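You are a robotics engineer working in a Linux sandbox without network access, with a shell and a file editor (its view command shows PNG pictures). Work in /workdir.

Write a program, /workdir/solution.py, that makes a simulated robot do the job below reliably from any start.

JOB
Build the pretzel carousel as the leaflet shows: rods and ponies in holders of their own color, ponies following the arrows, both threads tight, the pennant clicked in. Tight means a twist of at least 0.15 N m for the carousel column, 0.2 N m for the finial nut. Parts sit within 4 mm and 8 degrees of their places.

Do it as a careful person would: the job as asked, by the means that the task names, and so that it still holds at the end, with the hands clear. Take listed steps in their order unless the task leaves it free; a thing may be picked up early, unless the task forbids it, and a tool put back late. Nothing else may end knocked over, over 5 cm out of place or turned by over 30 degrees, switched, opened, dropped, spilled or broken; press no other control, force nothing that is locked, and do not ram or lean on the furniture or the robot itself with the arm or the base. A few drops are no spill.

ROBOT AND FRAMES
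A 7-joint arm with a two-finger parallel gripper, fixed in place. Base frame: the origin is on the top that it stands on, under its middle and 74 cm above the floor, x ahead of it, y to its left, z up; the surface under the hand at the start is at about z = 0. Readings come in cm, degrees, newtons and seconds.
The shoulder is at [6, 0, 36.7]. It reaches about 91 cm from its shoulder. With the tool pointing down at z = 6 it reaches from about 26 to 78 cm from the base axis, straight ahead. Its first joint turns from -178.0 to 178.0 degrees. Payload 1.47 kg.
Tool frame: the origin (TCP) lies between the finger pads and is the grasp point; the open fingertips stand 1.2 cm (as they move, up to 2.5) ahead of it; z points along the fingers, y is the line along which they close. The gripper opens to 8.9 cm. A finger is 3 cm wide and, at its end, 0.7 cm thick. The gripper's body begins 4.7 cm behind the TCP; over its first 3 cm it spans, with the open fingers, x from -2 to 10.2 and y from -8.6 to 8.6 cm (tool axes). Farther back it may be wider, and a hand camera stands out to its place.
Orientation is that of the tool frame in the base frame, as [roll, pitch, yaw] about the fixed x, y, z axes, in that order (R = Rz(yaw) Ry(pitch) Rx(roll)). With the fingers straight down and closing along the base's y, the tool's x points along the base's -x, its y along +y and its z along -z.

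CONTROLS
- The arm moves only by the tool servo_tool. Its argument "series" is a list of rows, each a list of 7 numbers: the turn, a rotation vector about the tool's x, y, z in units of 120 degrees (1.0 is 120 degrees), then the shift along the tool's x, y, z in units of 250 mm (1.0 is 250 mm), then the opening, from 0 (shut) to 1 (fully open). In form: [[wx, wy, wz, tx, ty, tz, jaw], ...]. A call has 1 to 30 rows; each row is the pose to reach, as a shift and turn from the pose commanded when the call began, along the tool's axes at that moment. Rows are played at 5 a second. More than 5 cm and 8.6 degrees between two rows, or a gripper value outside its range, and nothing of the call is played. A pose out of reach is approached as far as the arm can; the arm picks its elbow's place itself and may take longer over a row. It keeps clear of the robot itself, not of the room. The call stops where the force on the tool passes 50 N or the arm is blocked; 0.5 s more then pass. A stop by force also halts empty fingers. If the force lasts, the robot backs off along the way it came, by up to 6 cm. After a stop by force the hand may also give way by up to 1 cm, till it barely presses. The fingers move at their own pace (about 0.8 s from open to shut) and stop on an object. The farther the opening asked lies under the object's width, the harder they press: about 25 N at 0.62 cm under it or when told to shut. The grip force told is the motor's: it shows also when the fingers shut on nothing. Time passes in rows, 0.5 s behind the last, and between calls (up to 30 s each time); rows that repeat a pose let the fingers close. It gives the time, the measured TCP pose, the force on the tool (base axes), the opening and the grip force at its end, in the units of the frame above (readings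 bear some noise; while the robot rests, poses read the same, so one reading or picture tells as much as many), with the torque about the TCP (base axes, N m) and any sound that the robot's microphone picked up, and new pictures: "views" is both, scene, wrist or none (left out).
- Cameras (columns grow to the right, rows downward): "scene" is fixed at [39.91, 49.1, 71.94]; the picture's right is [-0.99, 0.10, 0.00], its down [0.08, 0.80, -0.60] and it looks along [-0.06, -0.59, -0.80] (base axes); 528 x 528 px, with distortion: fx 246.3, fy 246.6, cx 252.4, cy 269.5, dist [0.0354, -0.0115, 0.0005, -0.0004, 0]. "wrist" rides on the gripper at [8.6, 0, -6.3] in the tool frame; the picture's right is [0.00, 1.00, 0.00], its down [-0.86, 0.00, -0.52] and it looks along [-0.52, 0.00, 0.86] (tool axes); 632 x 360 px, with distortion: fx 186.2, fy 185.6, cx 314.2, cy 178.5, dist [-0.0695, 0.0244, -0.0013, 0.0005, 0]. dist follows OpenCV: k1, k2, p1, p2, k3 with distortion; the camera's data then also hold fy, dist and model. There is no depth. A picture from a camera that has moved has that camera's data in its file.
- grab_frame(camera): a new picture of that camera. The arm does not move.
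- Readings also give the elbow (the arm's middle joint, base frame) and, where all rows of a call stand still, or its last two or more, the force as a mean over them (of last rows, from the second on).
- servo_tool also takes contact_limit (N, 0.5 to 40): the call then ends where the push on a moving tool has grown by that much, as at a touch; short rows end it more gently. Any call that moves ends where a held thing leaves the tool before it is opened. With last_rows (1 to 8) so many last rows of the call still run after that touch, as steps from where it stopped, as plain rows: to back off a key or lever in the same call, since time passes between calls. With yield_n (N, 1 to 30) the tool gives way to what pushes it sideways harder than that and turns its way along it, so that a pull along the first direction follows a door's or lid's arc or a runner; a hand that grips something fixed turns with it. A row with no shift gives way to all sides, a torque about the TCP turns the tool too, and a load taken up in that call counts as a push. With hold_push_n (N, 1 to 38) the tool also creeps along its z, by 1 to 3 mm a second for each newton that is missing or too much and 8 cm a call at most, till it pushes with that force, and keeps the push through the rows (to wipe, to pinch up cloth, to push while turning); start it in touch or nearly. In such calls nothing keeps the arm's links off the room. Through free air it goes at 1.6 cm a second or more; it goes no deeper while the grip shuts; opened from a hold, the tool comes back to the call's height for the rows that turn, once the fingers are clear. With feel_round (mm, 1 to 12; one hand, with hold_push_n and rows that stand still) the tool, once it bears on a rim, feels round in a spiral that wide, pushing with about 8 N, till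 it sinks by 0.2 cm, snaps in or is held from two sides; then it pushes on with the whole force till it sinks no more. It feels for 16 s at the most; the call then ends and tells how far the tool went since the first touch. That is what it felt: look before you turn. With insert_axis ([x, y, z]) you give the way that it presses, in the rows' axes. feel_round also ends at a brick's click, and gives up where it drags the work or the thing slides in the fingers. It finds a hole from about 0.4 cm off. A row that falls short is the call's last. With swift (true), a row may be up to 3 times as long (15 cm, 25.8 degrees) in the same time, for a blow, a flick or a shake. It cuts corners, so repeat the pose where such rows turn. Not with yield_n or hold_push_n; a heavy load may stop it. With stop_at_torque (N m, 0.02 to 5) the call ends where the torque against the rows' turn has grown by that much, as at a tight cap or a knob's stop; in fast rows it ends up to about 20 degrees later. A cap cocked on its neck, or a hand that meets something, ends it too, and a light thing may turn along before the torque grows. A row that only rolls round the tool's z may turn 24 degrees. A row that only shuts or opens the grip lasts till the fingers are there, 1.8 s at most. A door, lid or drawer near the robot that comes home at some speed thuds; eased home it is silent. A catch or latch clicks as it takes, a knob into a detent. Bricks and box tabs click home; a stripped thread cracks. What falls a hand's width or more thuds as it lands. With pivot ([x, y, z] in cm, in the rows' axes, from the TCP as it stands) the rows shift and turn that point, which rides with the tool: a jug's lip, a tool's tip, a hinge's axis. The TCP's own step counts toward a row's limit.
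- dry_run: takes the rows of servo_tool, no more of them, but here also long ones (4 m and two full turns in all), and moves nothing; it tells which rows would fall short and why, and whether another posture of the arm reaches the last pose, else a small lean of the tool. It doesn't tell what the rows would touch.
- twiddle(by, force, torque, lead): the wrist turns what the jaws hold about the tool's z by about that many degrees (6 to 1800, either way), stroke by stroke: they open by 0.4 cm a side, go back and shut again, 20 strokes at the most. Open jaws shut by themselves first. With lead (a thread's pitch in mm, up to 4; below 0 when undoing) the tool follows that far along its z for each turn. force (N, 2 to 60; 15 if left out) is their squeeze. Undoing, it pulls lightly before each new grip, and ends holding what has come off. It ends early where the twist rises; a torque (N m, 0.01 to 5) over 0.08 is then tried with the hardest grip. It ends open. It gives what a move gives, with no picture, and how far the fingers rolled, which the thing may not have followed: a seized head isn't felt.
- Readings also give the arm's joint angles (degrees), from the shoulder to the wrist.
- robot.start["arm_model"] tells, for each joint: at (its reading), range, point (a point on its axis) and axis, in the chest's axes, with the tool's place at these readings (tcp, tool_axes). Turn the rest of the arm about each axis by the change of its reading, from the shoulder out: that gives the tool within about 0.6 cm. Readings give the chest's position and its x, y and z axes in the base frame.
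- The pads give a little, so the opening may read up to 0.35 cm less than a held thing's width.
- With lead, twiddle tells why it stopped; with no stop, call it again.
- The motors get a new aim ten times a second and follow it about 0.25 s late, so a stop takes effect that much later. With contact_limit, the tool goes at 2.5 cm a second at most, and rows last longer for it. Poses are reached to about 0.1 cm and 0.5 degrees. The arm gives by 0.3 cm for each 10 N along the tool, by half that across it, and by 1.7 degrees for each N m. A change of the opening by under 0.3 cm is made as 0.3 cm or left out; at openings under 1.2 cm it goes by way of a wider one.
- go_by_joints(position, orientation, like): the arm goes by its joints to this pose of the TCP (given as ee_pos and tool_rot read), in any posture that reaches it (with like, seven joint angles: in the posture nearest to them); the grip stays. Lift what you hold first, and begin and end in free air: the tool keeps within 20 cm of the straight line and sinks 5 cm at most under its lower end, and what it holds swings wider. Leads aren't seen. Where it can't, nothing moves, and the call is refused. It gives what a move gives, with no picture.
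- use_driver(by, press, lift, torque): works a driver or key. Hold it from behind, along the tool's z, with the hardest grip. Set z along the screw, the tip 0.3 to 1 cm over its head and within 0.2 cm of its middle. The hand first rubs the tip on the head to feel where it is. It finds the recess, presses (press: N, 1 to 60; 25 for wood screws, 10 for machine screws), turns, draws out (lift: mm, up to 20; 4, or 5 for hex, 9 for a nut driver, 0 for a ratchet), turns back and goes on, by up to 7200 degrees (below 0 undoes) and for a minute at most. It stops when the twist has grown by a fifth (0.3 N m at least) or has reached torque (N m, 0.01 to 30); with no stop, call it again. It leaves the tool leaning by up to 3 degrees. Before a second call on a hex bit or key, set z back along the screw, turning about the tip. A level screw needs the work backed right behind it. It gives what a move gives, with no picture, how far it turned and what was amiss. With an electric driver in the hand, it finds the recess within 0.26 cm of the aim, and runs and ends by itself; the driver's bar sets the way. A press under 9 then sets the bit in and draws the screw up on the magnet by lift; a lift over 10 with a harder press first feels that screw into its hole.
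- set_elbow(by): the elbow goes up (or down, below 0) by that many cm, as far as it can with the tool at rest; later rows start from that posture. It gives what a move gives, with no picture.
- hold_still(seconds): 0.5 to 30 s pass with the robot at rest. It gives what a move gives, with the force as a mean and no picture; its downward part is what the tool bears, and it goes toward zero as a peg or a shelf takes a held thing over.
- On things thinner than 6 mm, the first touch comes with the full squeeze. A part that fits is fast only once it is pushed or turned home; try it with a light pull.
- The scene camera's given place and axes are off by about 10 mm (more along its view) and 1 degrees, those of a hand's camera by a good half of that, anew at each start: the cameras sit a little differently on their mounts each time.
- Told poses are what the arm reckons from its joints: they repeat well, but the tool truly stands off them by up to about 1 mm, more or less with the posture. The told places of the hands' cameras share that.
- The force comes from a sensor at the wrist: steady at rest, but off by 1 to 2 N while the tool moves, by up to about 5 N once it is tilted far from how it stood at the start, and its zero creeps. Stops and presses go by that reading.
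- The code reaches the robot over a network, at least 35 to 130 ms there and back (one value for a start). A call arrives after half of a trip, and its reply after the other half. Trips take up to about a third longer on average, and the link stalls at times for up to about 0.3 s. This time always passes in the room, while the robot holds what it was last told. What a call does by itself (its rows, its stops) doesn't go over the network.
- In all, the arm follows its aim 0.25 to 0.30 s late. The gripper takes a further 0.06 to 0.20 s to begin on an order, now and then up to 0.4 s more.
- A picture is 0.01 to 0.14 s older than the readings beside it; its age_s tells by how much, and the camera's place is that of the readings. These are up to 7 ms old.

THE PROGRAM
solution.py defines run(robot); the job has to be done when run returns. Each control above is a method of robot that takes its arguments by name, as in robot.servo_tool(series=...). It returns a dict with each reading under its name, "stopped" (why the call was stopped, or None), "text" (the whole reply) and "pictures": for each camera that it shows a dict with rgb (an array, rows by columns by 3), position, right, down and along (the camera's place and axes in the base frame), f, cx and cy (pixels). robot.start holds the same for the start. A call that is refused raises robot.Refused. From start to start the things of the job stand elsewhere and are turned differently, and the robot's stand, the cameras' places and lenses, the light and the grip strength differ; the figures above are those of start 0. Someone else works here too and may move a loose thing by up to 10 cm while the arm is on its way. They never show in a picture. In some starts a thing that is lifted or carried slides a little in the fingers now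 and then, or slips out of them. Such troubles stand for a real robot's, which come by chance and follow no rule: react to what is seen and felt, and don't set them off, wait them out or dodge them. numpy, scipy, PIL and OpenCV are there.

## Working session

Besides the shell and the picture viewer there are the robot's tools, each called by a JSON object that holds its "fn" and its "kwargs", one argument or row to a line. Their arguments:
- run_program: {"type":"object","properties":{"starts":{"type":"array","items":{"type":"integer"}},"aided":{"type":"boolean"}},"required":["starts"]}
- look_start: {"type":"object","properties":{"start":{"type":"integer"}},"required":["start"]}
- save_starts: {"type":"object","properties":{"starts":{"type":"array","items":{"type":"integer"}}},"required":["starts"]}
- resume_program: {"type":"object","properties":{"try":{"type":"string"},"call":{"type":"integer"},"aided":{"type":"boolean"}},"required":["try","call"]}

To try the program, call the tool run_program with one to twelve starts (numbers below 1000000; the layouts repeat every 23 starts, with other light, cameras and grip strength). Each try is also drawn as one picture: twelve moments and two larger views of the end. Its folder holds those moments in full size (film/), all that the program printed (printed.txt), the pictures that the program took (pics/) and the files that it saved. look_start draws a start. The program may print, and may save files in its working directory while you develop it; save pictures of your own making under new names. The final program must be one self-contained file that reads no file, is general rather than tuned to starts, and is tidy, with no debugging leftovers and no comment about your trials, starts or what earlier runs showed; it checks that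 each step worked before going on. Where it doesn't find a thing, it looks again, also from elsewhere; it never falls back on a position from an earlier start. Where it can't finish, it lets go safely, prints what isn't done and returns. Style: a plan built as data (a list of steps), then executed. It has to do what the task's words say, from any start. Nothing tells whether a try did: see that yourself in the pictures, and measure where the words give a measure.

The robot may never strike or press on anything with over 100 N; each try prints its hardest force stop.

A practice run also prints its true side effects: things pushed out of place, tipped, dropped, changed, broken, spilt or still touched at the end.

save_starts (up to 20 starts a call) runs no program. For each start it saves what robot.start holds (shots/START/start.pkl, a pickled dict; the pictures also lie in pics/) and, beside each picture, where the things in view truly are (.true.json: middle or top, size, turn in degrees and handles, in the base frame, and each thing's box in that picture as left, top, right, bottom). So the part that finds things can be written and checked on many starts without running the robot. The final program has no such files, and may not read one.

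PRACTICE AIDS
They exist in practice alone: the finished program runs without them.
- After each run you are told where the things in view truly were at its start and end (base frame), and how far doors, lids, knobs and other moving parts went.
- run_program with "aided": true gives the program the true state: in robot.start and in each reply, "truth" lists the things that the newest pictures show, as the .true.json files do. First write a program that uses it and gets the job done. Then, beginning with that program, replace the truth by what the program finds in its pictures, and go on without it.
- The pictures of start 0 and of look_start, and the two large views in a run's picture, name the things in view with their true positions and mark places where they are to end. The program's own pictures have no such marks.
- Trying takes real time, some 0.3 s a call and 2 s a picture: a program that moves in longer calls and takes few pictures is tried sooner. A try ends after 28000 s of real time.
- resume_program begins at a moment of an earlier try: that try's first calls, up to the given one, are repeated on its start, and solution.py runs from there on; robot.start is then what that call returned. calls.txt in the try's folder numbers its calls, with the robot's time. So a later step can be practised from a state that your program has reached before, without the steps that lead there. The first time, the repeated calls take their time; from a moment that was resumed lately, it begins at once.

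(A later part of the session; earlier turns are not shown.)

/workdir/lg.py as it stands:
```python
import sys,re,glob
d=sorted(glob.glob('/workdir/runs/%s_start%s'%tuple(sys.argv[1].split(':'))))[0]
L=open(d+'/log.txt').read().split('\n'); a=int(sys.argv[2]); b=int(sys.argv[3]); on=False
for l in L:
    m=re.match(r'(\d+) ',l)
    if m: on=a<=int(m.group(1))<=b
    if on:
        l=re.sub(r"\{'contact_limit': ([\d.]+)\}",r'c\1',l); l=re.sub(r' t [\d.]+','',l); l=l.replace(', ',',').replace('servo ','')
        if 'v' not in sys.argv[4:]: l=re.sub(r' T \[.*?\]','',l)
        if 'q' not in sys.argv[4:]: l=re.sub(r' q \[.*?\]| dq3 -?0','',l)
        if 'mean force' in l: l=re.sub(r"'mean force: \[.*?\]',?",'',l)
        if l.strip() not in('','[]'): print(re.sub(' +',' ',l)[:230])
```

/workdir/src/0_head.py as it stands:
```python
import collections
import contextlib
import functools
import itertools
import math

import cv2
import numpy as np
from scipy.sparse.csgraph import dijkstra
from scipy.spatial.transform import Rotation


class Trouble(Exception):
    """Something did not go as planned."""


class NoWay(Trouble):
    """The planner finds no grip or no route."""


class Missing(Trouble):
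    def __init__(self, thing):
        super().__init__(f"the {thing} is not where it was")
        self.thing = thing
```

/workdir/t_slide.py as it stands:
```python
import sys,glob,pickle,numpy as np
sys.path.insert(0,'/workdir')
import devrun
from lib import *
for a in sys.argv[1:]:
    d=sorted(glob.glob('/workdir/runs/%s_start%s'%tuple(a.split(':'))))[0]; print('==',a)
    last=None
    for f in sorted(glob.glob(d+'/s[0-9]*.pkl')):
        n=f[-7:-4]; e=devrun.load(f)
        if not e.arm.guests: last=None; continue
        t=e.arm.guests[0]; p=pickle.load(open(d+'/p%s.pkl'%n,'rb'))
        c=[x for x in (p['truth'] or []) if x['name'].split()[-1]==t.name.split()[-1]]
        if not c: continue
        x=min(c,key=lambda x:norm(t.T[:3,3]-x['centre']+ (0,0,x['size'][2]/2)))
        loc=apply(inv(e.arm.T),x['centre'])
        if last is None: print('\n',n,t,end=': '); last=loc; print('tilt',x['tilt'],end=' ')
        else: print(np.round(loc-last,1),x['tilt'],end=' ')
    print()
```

{"fn": "run_program", "kwargs": {
  "starts": [0,3,12,15,16,17,19,22],
  "aided": true
}}

```text
start 0: the program ran to its end; ended at 1188 s after 520 calls; force stops 0; side effects: none; picture: runs/032_start0/film.png
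truly, at the start (base frame, cm): carousel base middle [22.5, -6.1, 2.1], turned 90.0 degrees; rod guide middle [32.3, 11.3, 1.0], turned -90.0 degrees; pink pretzel rod middle [18.5, -21.2, 7.4], turned 89.0 degrees; white pretzel rod middle [29.9, -21.4, 7.4], turned 89.0 degrees; pink pretzel rod middle [22.3, -21.3, 7.4], turned 89.0 degrees; white pretzel rod middle [33.7, -21.5, 7.4], turned 89.0 degrees; pink pretzel rod middle [26.1, -21.3, 7.4], turned 89.0 degrees; white pretzel rod middle [37.5, -21.5, 7.4], turned 89.0 degrees; blue pony middle [18.1, -31.3, 4.0], turned -118.0 degrees; yellow pony middle [23.4, -34.1, 4.0], turned -118.0 degrees; purple pony middle [28.7, -36.9, 4.0], turned -118.0 degrees; blue pony middle [14.0, -38.9, 4.0], turned -118.0 degrees; yellow pony middle [19.3, -41.7, 4.0], turned -118.0 degrees; purple pony middle [24.6, -44.5, 4.0], turned -118.0 degrees; striped canopy middle [48.8, 32.1, 2.9], turned 166.0 degrees; carousel column middle [13.6, 35.5, 1.1], turned -161.0 degrees
truly, at the end (base frame, cm): carousel base middle [29.0, 27.8, 2.1], turned 70.0 degrees; blue pony middle [31.6, 34.8, 5.6], turned 160.0 degrees; striped canopy middle [29.0, 27.7, 15.9], turned 126.0 degrees; finial nut middle [29.0, 27.8, 20.2], turned 106.0 degrees; pennant middle [29.6, 29.4, 22.7], turned 68.0 degrees
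prepared 18
step 1: the base is in place
step 2: the column is in place
step 3: the rod guide is in place
step 4: the white rod is in place
step 4: the white rod is in place
step 4: the white rod is in place
step 4: the pink rod is in place
step 4: the pink rod is in place
step 4: the pink rod is in place
step 5: the yellow pony is in place
step 5: the purple pony is in place
step 5: the purple pony is in place
step 5: the blue pony is in place
step 5: the yellow pony is in place
step 5: the blue pony is in place
step 6: the canopy is in place
step 7: the finial nut is not where it was
step 7: the finial nut is in place
step 8: the pennant is in place

start 3: the program ran to its end; ended at 180 s after 97 calls; force stops 0; side effects: cr column is still touched; picture: runs/032_start3/film.png
truly, at the start (base frame, cm): carousel base middle [18.7, -35.5, 2.1], turned 94.0 degrees; rod guide middle [17.3, -52.6, 1.0], turned 88.0 degrees; pink pretzel rod middle [34.5, -18.8, 7.4], turned -86.0 degrees; white pretzel rod middle [23.1, -19.7, 7.4], turned -86.0 degrees; pink pretzel rod middle [30.7, -19.1, 7.4], turned -86.0 degrees; white pretzel rod middle [19.3, -19.9, 7.4], turned -86.0 degrees; pink pretzel rod middle [26.9, -19.4, 7.4], turned -86.0 degrees; white pretzel rod middle [15.6, -20.2, 7.4], turned -86.0 degrees; blue pony middle [29.3, -1.7, 4.0], turned 99.0 degrees; yellow pony middle [23.4, -2.7, 4.0], turned 99.0 degrees; purple pony middle [17.5, -3.7, 4.0], turned 99.0 degrees; blue pony middle [27.9, 6.8, 4.0], turned 99.0 degrees; yellow pony middle [22.0, 5.8, 4.0], turned 99.0 degrees; purple pony middle [16.1, 4.8, 4.0], turned 99.0 degrees; striped canopy middle [29.1, -73.4, 2.9], turned -151.0 degrees; carousel column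 middle [33.7, -43.2, 1.1], turned -177.0 degrees
truly, at the end (base frame, cm): carousel base middle [18.7, -35.5, 2.1], turned 94.0 degrees; rod guide middle [17.3, -52.6, 1.0], turned 88.0 degrees; pink pretzel rod middle [34.5, -18.8, 7.4], turned -86.0 degrees; white pretzel rod middle [23.1, -19.7, 7.4], turned -86.0 degrees; pink pretzel rod middle [30.7, -19.1, 7.4], turned -86.0 degrees; white pretzel rod middle [19.3, -19.9, 7.4], turned -86.0 degrees; pink pretzel rod middle [26.9, -19.4, 7.4], turned -86.0 degrees; white pretzel rod middle [15.6, -20.2, 7.4], turned -86.0 degrees; blue pony middle [29.3, -1.7, 4.0], turned 99.0 degrees; yellow pony middle [23.4, -2.7, 4.0], turned 99.0 degrees; purple pony middle [17.5, -3.7, 4.0], turned 99.0 degrees; blue pony middle [27.9, 6.8, 4.0], turned 99.0 degrees; yellow pony middle [22.0, 5.8, 4.0], turned 99.0 degrees; purple pony middle [16.1, 4.8, 4.0], turned 99.0 degrees; striped canopy middle [29.1, -73.4, 2.9], turned -151.0 degrees; carousel column middle [39.0, -39.1, 23.3], turned -156.0 degrees
prepared 17
step 2: the column doesn't go in
step 2: the column doesn't go in
step 2: the column doesn't go in
step 2: the column doesn't go in
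step 2: the column doesn't go in
step 2: the column doesn't go in
not done: step 2 failed for the column

start 12: the program ran to its end; ended at 1236 s after 540 calls; force stops 0; side effects: none; picture: runs/032_start12/film.png
truly, at the start (base frame, cm): carousel base middle [33.4, 10.8, 2.1], turned -53.0 degrees; rod guide middle [19.8, 24.4, 1.0], turned 48.0 degrees; pink pretzel rod middle [38.3, -6.2, 7.4], turned 131.0 degrees; white pretzel rod middle [47.0, 1.2, 7.4], turned 131.0 degrees; pink pretzel rod middle [41.2, -3.7, 7.4], turned 131.0 degrees; white pretzel rod middle [49.9, 3.7, 7.4], turned 131.0 degrees; pink pretzel rod middle [44.1, -1.3, 7.4], turned 131.0 degrees; white pretzel rod middle [52.7, 6.2, 7.4], turned 131.0 degrees; blue pony middle [43.0, -17.3, 4.0], turned -78.0 degrees; yellow pony middle [48.8, -16.1, 4.0], turned -78.0 degrees; purple pony middle [54.7, -14.8, 4.0], turned -78.0 degrees; blue pony middle [44.7, -25.7, 4.0], turned -78.0 degrees; yellow pony middle [50.6, -24.5, 4.0], turned -78.0 degrees; purple pony middle [56.5, -23.3, 4.0], turned -78.0 degrees; striped canopy middle [8.3, 51.0, 2.9], turned 44.0 degrees; carousel column middle [22.7, 2.7, 1.1], turned 164.0 degrees
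truly, at the end (base frame, cm): carousel base middle [27.2, -29.8, 2.1], turned -35.0 degrees; pink pretzel rod middle [25.5, -26.1, 8.8], turned 70.0 degrees; white pretzel rod middle [29.5, -26.5, 8.8], turned -171.0 degrees; blue pony middle [21.2, -25.5, 5.6], turned -125.0 degrees; yellow pony middle [33.9, -26.7, 5.6], turned 115.0 degrees; purple pony middle [27.9, -22.4, 5.6], turned 175.0 degrees; striped canopy middle [27.2, -29.8, 15.9], turned 96.0 degrees; carousel column middle [27.2, -29.8, 11.2], turned 155.0 degrees; finial nut middle [27.2, -29.8, 20.2], turned -103.0 degrees; pennant middle [25.7, -30.5, 22.7], turned -154.0 degrees; pony board middle [49.8, -20.5, 1.1], turned -78.0 degrees; rod holder middle [44.0, -1.4, 1.5], turned -49.0 degrees
prepared 18
step 1: the base is in place
step 2: the column is in place
step 3: the rod guide is in place
step 4: the white rod is in place
step 4: the white rod is in place
step 4: the white rod is in place
step 4: the pink rod is in place
step 4: the pink rod is in place
step 4: the pink rod is in place
step 5: the yellow pony is in place
step 5: the blue pony is in place
step 5: the blue pony is in place
step 5: the yellow pony is in place
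step 5: the purple pony is not where it was
step 5: the purple pony is in place
step 5: the purple pony is in place
step 6: the canopy is in place
step 7: the finial nut is not where it was
step 7: the finial nut is in place
step 8: the pennant is in place

start 15: the program ran to its end; ended at 1328 s after 607 calls; force stops 0; side effects: none; picture: runs/032_start15/film.png
truly, at the start (base frame, cm): carousel base middle [31.8, 7.0, 2.1], turned 39.0 degrees; rod guide middle [44.8, -6.4, 1.0], turned 47.0 degrees; pink pretzel rod middle [23.1, -9.3, 7.4], turned 36.0 degrees; white pretzel rod middle [29.9, -18.5, 7.4], turned 36.0 degrees; pink pretzel rod middle [25.4, -12.3, 7.4], turned 36.0 degrees; white pretzel rod middle [32.1, -21.5, 7.4], turned 36.0 degrees; pink pretzel rod middle [27.6, -15.4, 7.4], turned 36.0 degrees; white pretzel rod middle [34.4, -24.6, 7.4], turned 36.0 degrees; blue pony middle [8.8, -19.4, 4.0], turned -125.0 degrees; yellow pony middle [13.7, -22.9, 4.0], turned -125.0 degrees; purple pony middle [18.6, -26.3, 4.0], turned -125.0 degrees; blue pony middle [3.9, -26.4, 4.0], turned -125.0 degrees; yellow pony middle [8.8, -29.9, 4.0], turned -125.0 degrees; purple pony middle [13.7, -33.3, 4.0], turned -125.0 degrees; striped canopy middle [72.0, 21.8, 2.9], turned 71.0 degrees; carousel column middle [55.9, 12.2, 1.1], turned 179.0 degrees
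truly, at the end (base frame, cm): carousel base middle [32.6, 33.5, 2.1], turned 40.0 degrees; rod guide middle [32.6, 33.5, 11.4], turned -143.0 degrees; white pretzel rod middle [36.5, 34.2, 8.8], turned 25.0 degrees; pink pretzel rod middle [35.1, 30.4, 8.8], turned -21.0 degrees; white pretzel rod middle [31.2, 29.8, 8.8], turned -171.0 degrees; pink pretzel rod middle [28.6, 32.9, 8.8], turned -80.0 degrees; blue pony middle [38.3, 38.3, 5.6], turned 130.0 degrees; yellow pony middle [31.7, 25.9, 5.2], turned 10.0 degrees; purple pony middle [39.5, 30.9, 5.6], turned 69.0 degrees; blue pony middle [26.9, 28.8, 5.6], turned -51.0 degrees; purple pony middle [25.7, 36.1, 5.6], turned -110.0 degrees; striped canopy middle [32.6, 33.5, 15.9], turned 115.0 degrees; carousel column middle [32.6, 33.5, 11.2], turned -56.0 degrees; finial nut middle [32.6, 33.5, 20.2], turned 75.0 degrees; pennant middle [32.3, 35.2, 22.7], turned 98.0 degrees; peg block middle [45.1, 15.9, 1.2], turned -135.0 degrees
prepared 18
step 1: the base is not where it was
step 1: the base is in place
step 2: the column is in place
step 3: the rod guide is in place
step 4: the white rod is in place
step 4: the white rod is in place
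step 4: the white rod is in place
step 4: the pink rod is in place
step 4: the pink rod is in place
step 4: the pink rod is in place
step 5: the purple pony is in place
step 5: the yellow pony is in place
step 5: the purple pony is in place
step 5: the blue pony is in place
step 5: the yellow pony doesn't go in
step 5: the yellow pony is not where it was
step 5: the yellow pony is in place
step 5: the blue pony is in place
step 6: the canopy is in place
step 7: the finial nut is in place
step 8: the pennant is in place

start 16: the program ran to its end; ended at 610 s after 273 calls; force stops 0; side effects: none; picture: runs/032_start16/film.png
truly, at the start (base frame, cm): carousel base middle [26.6, 14.1, 2.1], turned -86.0 degrees; rod guide middle [32.8, 35.0, 1.0], turned -95.0 degrees; pink pretzel rod middle [23.3, -4.3, 7.4], turned 94.0 degrees; white pretzel rod middle [34.6, -3.5, 7.4], turned 94.0 degrees; pink pretzel rod middle [27.1, -4.0, 7.4], turned 94.0 degrees; white pretzel rod middle [38.4, -3.2, 7.4], turned 94.0 degrees; pink pretzel rod middle [30.8, -3.8, 7.4], turned 94.0 degrees; white pretzel rod middle [42.2, -2.9, 7.4], turned 94.0 degrees; blue pony middle [17.9, -18.0, 4.0], turned -73.0 degrees; yellow pony middle [23.7, -16.3, 4.0], turned -73.0 degrees; purple pony middle [29.4, -14.6, 4.0], turned -73.0 degrees; blue pony middle [20.4, -26.3, 4.0], turned -73.0 degrees; yellow pony middle [26.1, -24.6, 4.0], turned -73.0 degrees; purple pony middle [31.9, -22.9, 4.0], turned -73.0 degrees; striped canopy middle [38.2, 55.5, 2.9], turned 123.0 degrees; carousel column middle [7.1, 43.8, 1.1], turned 89.0 degrees
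truly, at the end (base frame, cm): carousel base middle [34.0, 17.0, 2.1], turned -86.0 degrees; rod guide middle [34.1, 17.0, 11.4], turned -146.0 degrees; pink pretzel rod middle [35.8, 20.6, 8.8], turned -161.0 degrees; white pretzel rod middle [38.0, 17.3, 8.8], turned 19.0 degrees; pink pretzel rod middle [36.2, 13.7, 8.8], turned -12.0 degrees; white pretzel rod middle [32.3, 13.4, 8.8], turned -71.0 degrees; pink pretzel rod middle [30.0, 16.7, 8.8], turned -86.0 degrees; white pretzel rod middle [31.8, 20.3, 8.8], turned 169.0 degrees; blue pony middle [17.9, -18.0, 4.0], turned -73.0 degrees; yellow pony middle [23.7, -16.3, 4.0], turned -73.0 degrees; purple pony middle [29.4, -14.6, 4.0], turned -73.0 degrees; blue pony middle [20.4, -26.3, 4.0], turned -73.0 degrees; yellow pony middle [26.1, -24.6, 4.0], turned -73.0 degrees; purple pony middle [31.9, -22.9, 4.0], turned -73.0 degrees; striped canopy middle [38.2, 55.5, 2.9], turned 123.0 degrees; carousel column middle [34.0, 17.0, 11.2], turned -76.0 degrees
prepared 18
step 1: the base is in place
step 2: the column is in place
step 3: the rod guide is in place
step 4: the white rod is in place
step 4: the white rod is in place
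step 4: the white rod is in place
step 4: the pink rod is in place
step 4: the pink rod is in place
step 4: the pink rod is in place
step 5: no grip serves for the purple pony
step 5: no grip serves for the purple pony
step 5: no grip serves for the purple pony
step 5: no grip serves for the purple pony
step 5: no grip serves for the purple pony
step 5: no grip serves for the purple pony
not done: step 5 failed for the purple pony

start 17: the program ran to its end; ended at 1311 s after 623 calls; force stops 0; side effects: none; picture: runs/032_start17/film.png
truly, at the start (base frame, cm): carousel base middle [27.3, 21.7, 2.1], turned 123.0 degrees; rod guide middle [56.0, 11.1, 1.0], turned -145.0 degrees; pink pretzel rod middle [26.7, -3.4, 7.4], turned 42.0 degrees; white pretzel rod middle [34.2, -11.9, 7.4], turned 42.0 degrees; pink pretzel rod middle [29.2, -6.2, 7.4], turned 42.0 degrees; white pretzel rod middle [36.8, -14.8, 7.4], turned 42.0 degrees; pink pretzel rod middle [31.7, -9.1, 7.4], turned 42.0 degrees; white pretzel rod middle [39.3, -17.6, 7.4], turned 42.0 degrees; blue pony middle [19.7, -14.3, 4.0], turned -141.0 degrees; yellow pony middle [23.5, -19.0, 4.0], turned -141.0 degrees; purple pony middle [27.3, -23.6, 4.0], turned -141.0 degrees; blue pony middle [13.1, -19.8, 4.0], turned -141.0 degrees; yellow pony middle [16.9, -24.4, 4.0], turned -141.0 degrees; purple pony middle [20.7, -29.1, 4.0], turned -141.0 degrees; striped canopy middle [68.8, 36.5, 2.9], turned -36.0 degrees; carousel column middle [78.2, 20.6, 1.1], turned -130.0 degrees
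truly, at the end (base frame, cm): carousel base middle [31.4, 32.6, 2.1], turned 123.0 degrees; blue pony middle [27.3, 38.8, 5.6], turned -147.0 degrees; purple pony middle [34.7, 39.2, 5.6], turned 153.0 degrees; striped canopy middle [31.4, 32.6, 15.9], turned -33.0 degrees; finial nut middle [31.4, 32.6, 20.2], turned -98.0 degrees; pennant middle [31.3, 34.2, 22.7], turned 93.0 degrees; peg block middle [50.6, 22.3, 1.2], turned -135.0 degrees
prepared 18
step 1: the base is not where it was
step 1: the base is in place
step 2: the column is in place
step 3: the rod guide is in place
step 4: the white rod is in place
step 4: the white rod is in place
step 4: the white rod is in place
step 4: the pink rod is in place
step 4: the pink rod is in place
step 4: the pink rod is in place
step 5: the purple pony is in place
step 5: the purple pony is in place
step 5: the yellow pony is in place
step 5: the yellow pony is in place
step 5: the blue pony is in place
step 5: the blue pony is in place
step 6: the canopy is in place
step 7: the finial nut is in place
step 8: the pennant is in place

start 19: the program ran to its end; ended at 1103 s after 498 calls; force stops 0; side effects: none; picture: runs/032_start19/film.png
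truly, at the start (base frame, cm): carousel base middle [32.3, 36.0, 2.1], turned -86.0 degrees; rod guide middle [34.8, 56.5, 1.0], turned -165.0 degrees; pink pretzel rod middle [20.9, 21.8, 7.4], turned 87.0 degrees; white pretzel rod middle [32.3, 21.2, 7.4], turned 87.0 degrees; pink pretzel rod middle [24.7, 21.6, 7.4], turned 87.0 degrees; white pretzel rod middle [36.1, 21.0, 7.4], turned 87.0 degrees; pink pretzel rod middle [28.5, 21.4, 7.4], turned 87.0 degrees; white pretzel rod middle [39.9, 20.8, 7.4], turned 87.0 degrees; blue pony middle [28.3, 1.9, 4.0], turned -54.0 degrees; yellow pony middle [33.1, 5.4, 4.0], turned -54.0 degrees; purple pony middle [37.9, 9.0, 4.0], turned -54.0 degrees; blue pony middle [33.3, -5.1, 4.0], turned -54.0 degrees; yellow pony middle [38.2, -1.5, 4.0], turned -54.0 degrees; purple pony middle [43.0, 2.0, 4.0], turned -54.0 degrees; striped canopy middle [33.2, 77.6, 2.9], turned 54.0 degrees; carousel column middle [14.8, 33.2, 1.1], turned 4.0 degrees
truly, at the end (base frame, cm): carousel base middle [32.3, 36.0, 2.1], turned -86.0 degrees; purple pony middle [38.4, 40.1, 5.6], turned 124.0 degrees; blue pony middle [31.8, 43.3, 5.6], turned -176.0 degrees; striped canopy middle [32.3, 35.9, 15.9], turned 81.0 degrees; finial nut middle [32.3, 36.0, 20.2], turned 161.0 degrees; pennant middle [16.6, 20.2, 3.3], turned -93.0 degrees; leaflet middle [55.5, 38.5, 13.3], turned -93.0 degrees; rod holder middle [28.3, 21.4, 1.5], turned -93.0 degrees; peg block middle [20.0, 51.5, 1.2], turned -90.0 degrees; pony board middle [35.7, 1.8, 1.1], turned -54.0 degrees
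prepared 17
step 2: the column is in place
step 3: the rod guide is in place
step 4: the white rod is in place
step 4: the white rod is in place
step 4: the white rod is in place
step 4: the pink rod is in place
step 4: the pink rod is in place
step 4: the pink rod is in place
step 5: the purple pony is in place
step 5: the purple pony is in place
step 5: the yellow pony is in place
step 5: the blue pony is in place
step 5: the yellow pony is in place
step 5: go_by_joints was refused: it found no way there; nothing moved
step 5: go_by_joints was refused: it found no way there; nothing moved
step 5: the blue pony is in place
step 6: the canopy is in place
step 7: the finial nut is in place
step 8: no grip serves for the pennant
step 8: no grip serves for the pennant
step 8: no grip serves for the pennant
step 8: no grip serves for the pennant
step 8: no grip serves for the pennant
step 8: no grip serves for the pennant
not done: step 8 failed for the pennant

start 22: the program ran to its end; ended at 705 s after 346 calls; force stops 0; side effects: none; picture: runs/032_start22/film.png
truly, at the start (base frame, cm): carousel base middle [39.5, 8.1, 2.1], turned 51.0 degrees; rod guide middle [64.7, 13.2, 1.0], turned -137.0 degrees; pink pretzel rod middle [25.6, -1.4, 7.4], turned 43.0 degrees; white pretzel rod middle [33.4, -9.8, 7.4], turned 43.0 degrees; pink pretzel rod middle [28.2, -4.2, 7.4], turned 43.0 degrees; white pretzel rod middle [35.9, -12.6, 7.4], turned 43.0 degrees; pink pretzel rod middle [30.8, -7.0, 7.4], turned 43.0 degrees; white pretzel rod middle [38.5, -15.4, 7.4], turned 43.0 degrees; blue pony middle [16.9, -14.5, 4.0], turned -126.0 degrees; yellow pony middle [21.7, -18.0, 4.0], turned -126.0 degrees; purple pony middle [26.6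, -21.5, 4.0], turned -126.0 degrees; blue pony middle [11.9, -21.5, 4.0], turned -126.0 degrees; yellow pony middle [16.7, -25.0, 4.0], turned -126.0 degrees; purple pony middle [21.6, -28.5, 4.0], turned -126.0 degrees; striped canopy middle [79.3, 26.1, 2.9], turned -147.0 degrees; carousel column middle [47.1, 28.2, 1.1], turned -6.0 degrees
truly, at the end (base frame, cm): carousel base middle [39.4, 8.1, 2.1], turned 51.0 degrees; rod guide middle [39.4, 8.1, 11.4], turned -128.0 degrees; pink pretzel rod middle [42.5, 5.6, 8.8], turned -10.0 degrees; white pretzel rod middle [43.1, 9.5, 8.8], turned 21.0 degrees; pink pretzel rod middle [35.7, 6.7, 8.8], turned -55.0 degrees; white pretzel rod middle [38.7, 4.2, 8.8], turned 6.0 degrees; pink pretzel rod middle [40.1, 12.0, 8.8], turned 103.0 degrees; white pretzel rod middle [36.3, 10.7, 8.8], turned -84.0 degrees; blue pony middle [16.9, -14.5, 4.0], turned -125.0 degrees; yellow pony middle [21.8, -18.0, 4.0], turned -125.0 degrees; purple pony middle [46.8, 7.0, 5.6], turned 81.0 degrees; blue pony middle [11.9, -21.5, 4.0], turned -125.0 degrees; yellow pony middle [37.2, 16.0, 6.2], turned -167.0 degrees; purple pony middle [32.1, 9.3, 5.6], turned -99.0 degrees; striped canopy middle [79.3, 26.1, 2.9], turned -147.0 degrees; carousel column middle [39.4, 8.1, 11.2], turned -75.0 degrees
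prepared 17
step 2: the column is in place
step 3: the rod guide is in place
step 4: the white rod is in place
step 4: the white rod is in place
step 4: the white rod is in place
step 4: the pink rod is in place
step 4: the pink rod is in place
step 4: the pink rod is in place
step 5: there is no free way
step 5: the arm was stopped on its way: the arm was blocked; the commanded pose is now the measured one
step 5: the purple pony is in place
step 5: the purple pony is in place
step 5: the yellow pony is not where it was
step 5: no grip serves for the yellow pony
step 5: no grip serves for the yellow pony
step 5: no grip serves for the yellow pony
step 5: no grip serves for the yellow pony
step 5: no grip serves for the yellow pony
not done: step 5 failed for the yellow pony
```

```bash
cd /workdir; python lg.py 032:3 38 62 q | cut -c1-200; python t_slide.py 032:{3,15,22,12,16,17,19,0} | python -c "
import sys,re
for l in sys.stdin:
    v=[abs(float(x)) for m in re.findall(r'\[(.*?)\]',l) for x in m.split()]
    if l.startswith('==') or (v and max(v)>0.25): print(l.rstrip()[:200])"
```

```text
38 pic p015
 fit column HELD n87 m0.79 [-0.01 0.05 0.04] [ 0. 0. -0.] | err [-0.16 -0.02] z0 1.5/-0.9 tilt 93
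39 n2 d1.00 dq3 -1 [36.06,-43.17,4.07] [-179.9,15.1,-177.3] F [0.7,-0.3,-0.9] w 2.21 q [-62,38,6,119,32,18,89]
40 n14 d14.40 dq3 -6 [36.0,-43.22,18.45] [-179.9,15.1,-177.3] F [0.6,-0.3,-0.8] w 2.21 q [-59,18,0,121,23,35,100]
41 go_by dq 4 [36.05,-38.9,27.3] [-142.0,16.1,-68.6] F [0.6,-1.0,-0.4] w 2.21 q [-79,17,11,110,37,72,-11]
42 go_by dq 1 [37.59,-40.07,21.44] [-179.9,-77.9,32.8] F [0.7,-1.3,0.0] w 2.21 q [-102,45,29,104,52,79,-139]
43 pic p016
 fit column HELD n88 m0.74 [-0. -0.09 -0.09] [ 0. 0. -0.] | err [ 0.08 -0.03] z0 15.3/15.4 tilt 0
44 c7.0 n5 d11.87 dq3 -4 [37.54,-40.08,9.57] [-179.8,-77.8,32.6] F [0.5,-1.3,0.1] w 2.21 q [-98,61,25,96,49,75,-146]
45 pic p017
 fit column HELD n87 m0.76 [-0. -0.09 -0.05] [ 0. 0. -0.] | err [ 0.04 -0.04] z0 3.4/3.5 tilt 0
46 c7.0 n2 d2.50 dq3 -1 [37.58,-40.06,7.07] [-179.8,-77.8,32.7] F [0.9,-1.3,0.8] w 2.16 q [-97,65,24,93,48,74,-147]
47 c3.0 n8 d1.72 dq3 -0 [37.6,-40.04,6.7] [-179.7,-77.8,32.5] F [0.5,-1.0,1.5] w 2.16 q [-97,66,24,92,48,74,-147]
 ['stopped in row 4: TOUCH']
48 c5.0 n15 d1.33 dq3 0 [37.6,-40.04,6.7] [-179.7,-77.8,32.5] F [0.6,-1.0,1.4] w 2.16 q [-97,66,24,93,48,74,-147]
 ['stopped in row 4: TOUCH']
## step 2: the column doesn't go in [108s]
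49 n2 d0.39 dq3 0 [37.59,-40.03,7.09] [-179.7,-77.8,32.5] F [0.6,-1.3,0.1] w 2.16 q [-97,65,24,93,48,74,-147]
50 n13 d14.37 dq3 4 [37.54,-39.97,21.42] [-179.7,-77.8,32.6] F [0.6,-1.4,0.1] w 2.16 q [-102,44,28,104,52,80,-140]
51 go_by dq 0 [37.96,-40.48,21.45] [-179.5,-77.8,47.4] F [0.7,-1.4,0.0] w 2.16 q [-98,55,30,86,39,92,-133]
52 pic p018
 fit column HELD n87 m0.51 [ 0.06 -0.09 0.05] [ 0. 0. -0.] | err [0.2 0.14] z0 15.4/14.8 tilt 0
53 c7.0 n5 d11.90 dq3 -4 [37.91,-40.43,9.54] [-179.5,-77.8,47.3] F [0.7,-1.2,0.1] w 2.16 q [-94,71,26,77,35,88,-139]
54 pic p019
 fit column HELD n85 m0.46 [ 0.09 -0.1 -0.1 ] [ 0. 0. -0.] | err [0.28 0.08] z0 3.3/2.8 tilt 0
55 c7.0 n2 d2.50 dq3 -1 [37.83,-40.43,7.09] [-179.5,-77.8,47.3] F [0.9,-1.4,0.4] w 2.16 q [-93,74,26,74,34,88,-140]
56 c3.0 n8 d1.72 dq3 -0 [37.9,-40.41,6.7] [-179.8,-77.9,47.5] F [1.1,-1.3,1.0] w 2.16 q [-93,75,26,73,34,88,-140]
 ['stopped in row 3: TOUCH']
57 c5.0 n15 d1.33 dq3 0 [37.9,-40.42,6.7] [-179.6,-77.8,47.3] F [0.8,-1.1,1.4] w 2.16 q [-93,75,26,73,34,88,-140]
 ['stopped in row 4: TOUCH']
## step 2: the column doesn't go in [125s]
58 n2 d0.39 dq3 0 [37.88,-40.43,7.08] [-179.5,-77.8,47.3] F [0.8,-1.5,0.0] w 2.16 q [-93,74,26,74,34,88,-140]
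59 n13 d14.40 dq3 4 [37.92,-40.41,21.48] [-179.5,-77.8,47.3] F [0.6,-1.5,0.3] w 2.16 q [-98,55,30,86,39,92,-134]
60 go_by dq 0 [38.36,-40.71,21.49] [179.8,-77.8,62.8] F [0.6,-1.4,0.1] w 2.16 q [-90,67,30,63,29,108,-130]
61 pic p020
 fit column HELD n82 m0.46 [ 0.05 -0.05 0.17] [ 0. 0. -0.] | err [0.19 0.23] z0 15.6/14.8 tilt 0
62 c7.0 n5 d11.90 dq3 -3 [38.26,-40.7,9.6] [179.7,-77.8,62.9] F [0.6,-1.5,0.1] w 2.16 q [-85,84,28,49,25,107,-135]
== 032:3
 015 column: tilt 93 [-0.  -0.1 -0. ] 0 [-0.1 -0.   0. ] 0 [-0.7 -0.  -0. ] 0 [-0.7 -0.1 -0. ] 0 [-0.7 -0.  -0.1] 0 [-0.6  0.  -0.1] 0 [-0.6 -0.1 -0.1] 0 [-0.7 -0.1 -0.1] 0 [-0.7 -0.  -0.2] 0 [-0.7 -0
== 032:15
 110 yellow pony: tilt 1 [-0.  0. -0.] 1 [ 0.  0. -0.] 1 [ 0.   0.  -0.7] 9 [ 0.   0.1 -0.7] 9
== 032:22
 088 yellow pony: tilt 0 [-0.  0.  0.] 2 [ 0.  -0.   0.3] 5
== 032:12
== 032:16
 071 pink rod: tilt 0 [-0.   0.1  0.2] 1 [0.  0.  0.3] 1
== 032:17
== 032:19
== 032:0
```

```bash
cd /workdir; wc -l src/*; cat mk.sh; ls; ls runs | tail -20
```

```text
   26 src/0_head.py
  157 src/a_kin.py
  153 src/b_solids.py
  104 src/c_view.py
   93 src/d_body.py
   52 src/e_table.py
  181 src/f_shapes.py
  179 src/g_fit.py
   93 src/h_search.py
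  125 src/i_motion.py
   64 src/j_arm.py
   48 src/k_mover.py
  186 src/l_eyes.py
  217 src/m_plan.py
  154 src/n_hands.py
   46 src/p_kit.py
  123 src/q_job.py
 2001 total
cat src/0_head.py src/[a-y]_*.py > lib.py
__pycache__
c1.py
c2.py
cal007.pkl
dev.py
devrun.py
dv.py
ed.py
fake.py
geo.py
lg.py
lib.py
m2.py
m3.py
m4.py
m5.py
m6.py
m7.py
m8.py
m9.py
meas.py
mk.sh
mont.py
mounts024.pkl
ov.py
pics
runs
shots
sol_dev.py
solution.py
src
start0
t_cal.py
t_col.py
t_find.py
t_g.py
t_ik.py
t_job.py
t_map.py
t_plan.py
t_scene.py
t_self.py
t_self2.py
t_slide.py
t_stock.py
t_survey.py
t_why.py
t_x.py
v
xl.py
025_start8
025_start9
026_start0
026_start3
027_start0
028_start0
029_start0
029_start12
029_start13
029_start3
030_start0
031_start0
032_start0
032_start12
032_start15
032_start16
032_start17
032_start19
032_start22
032_start3
```

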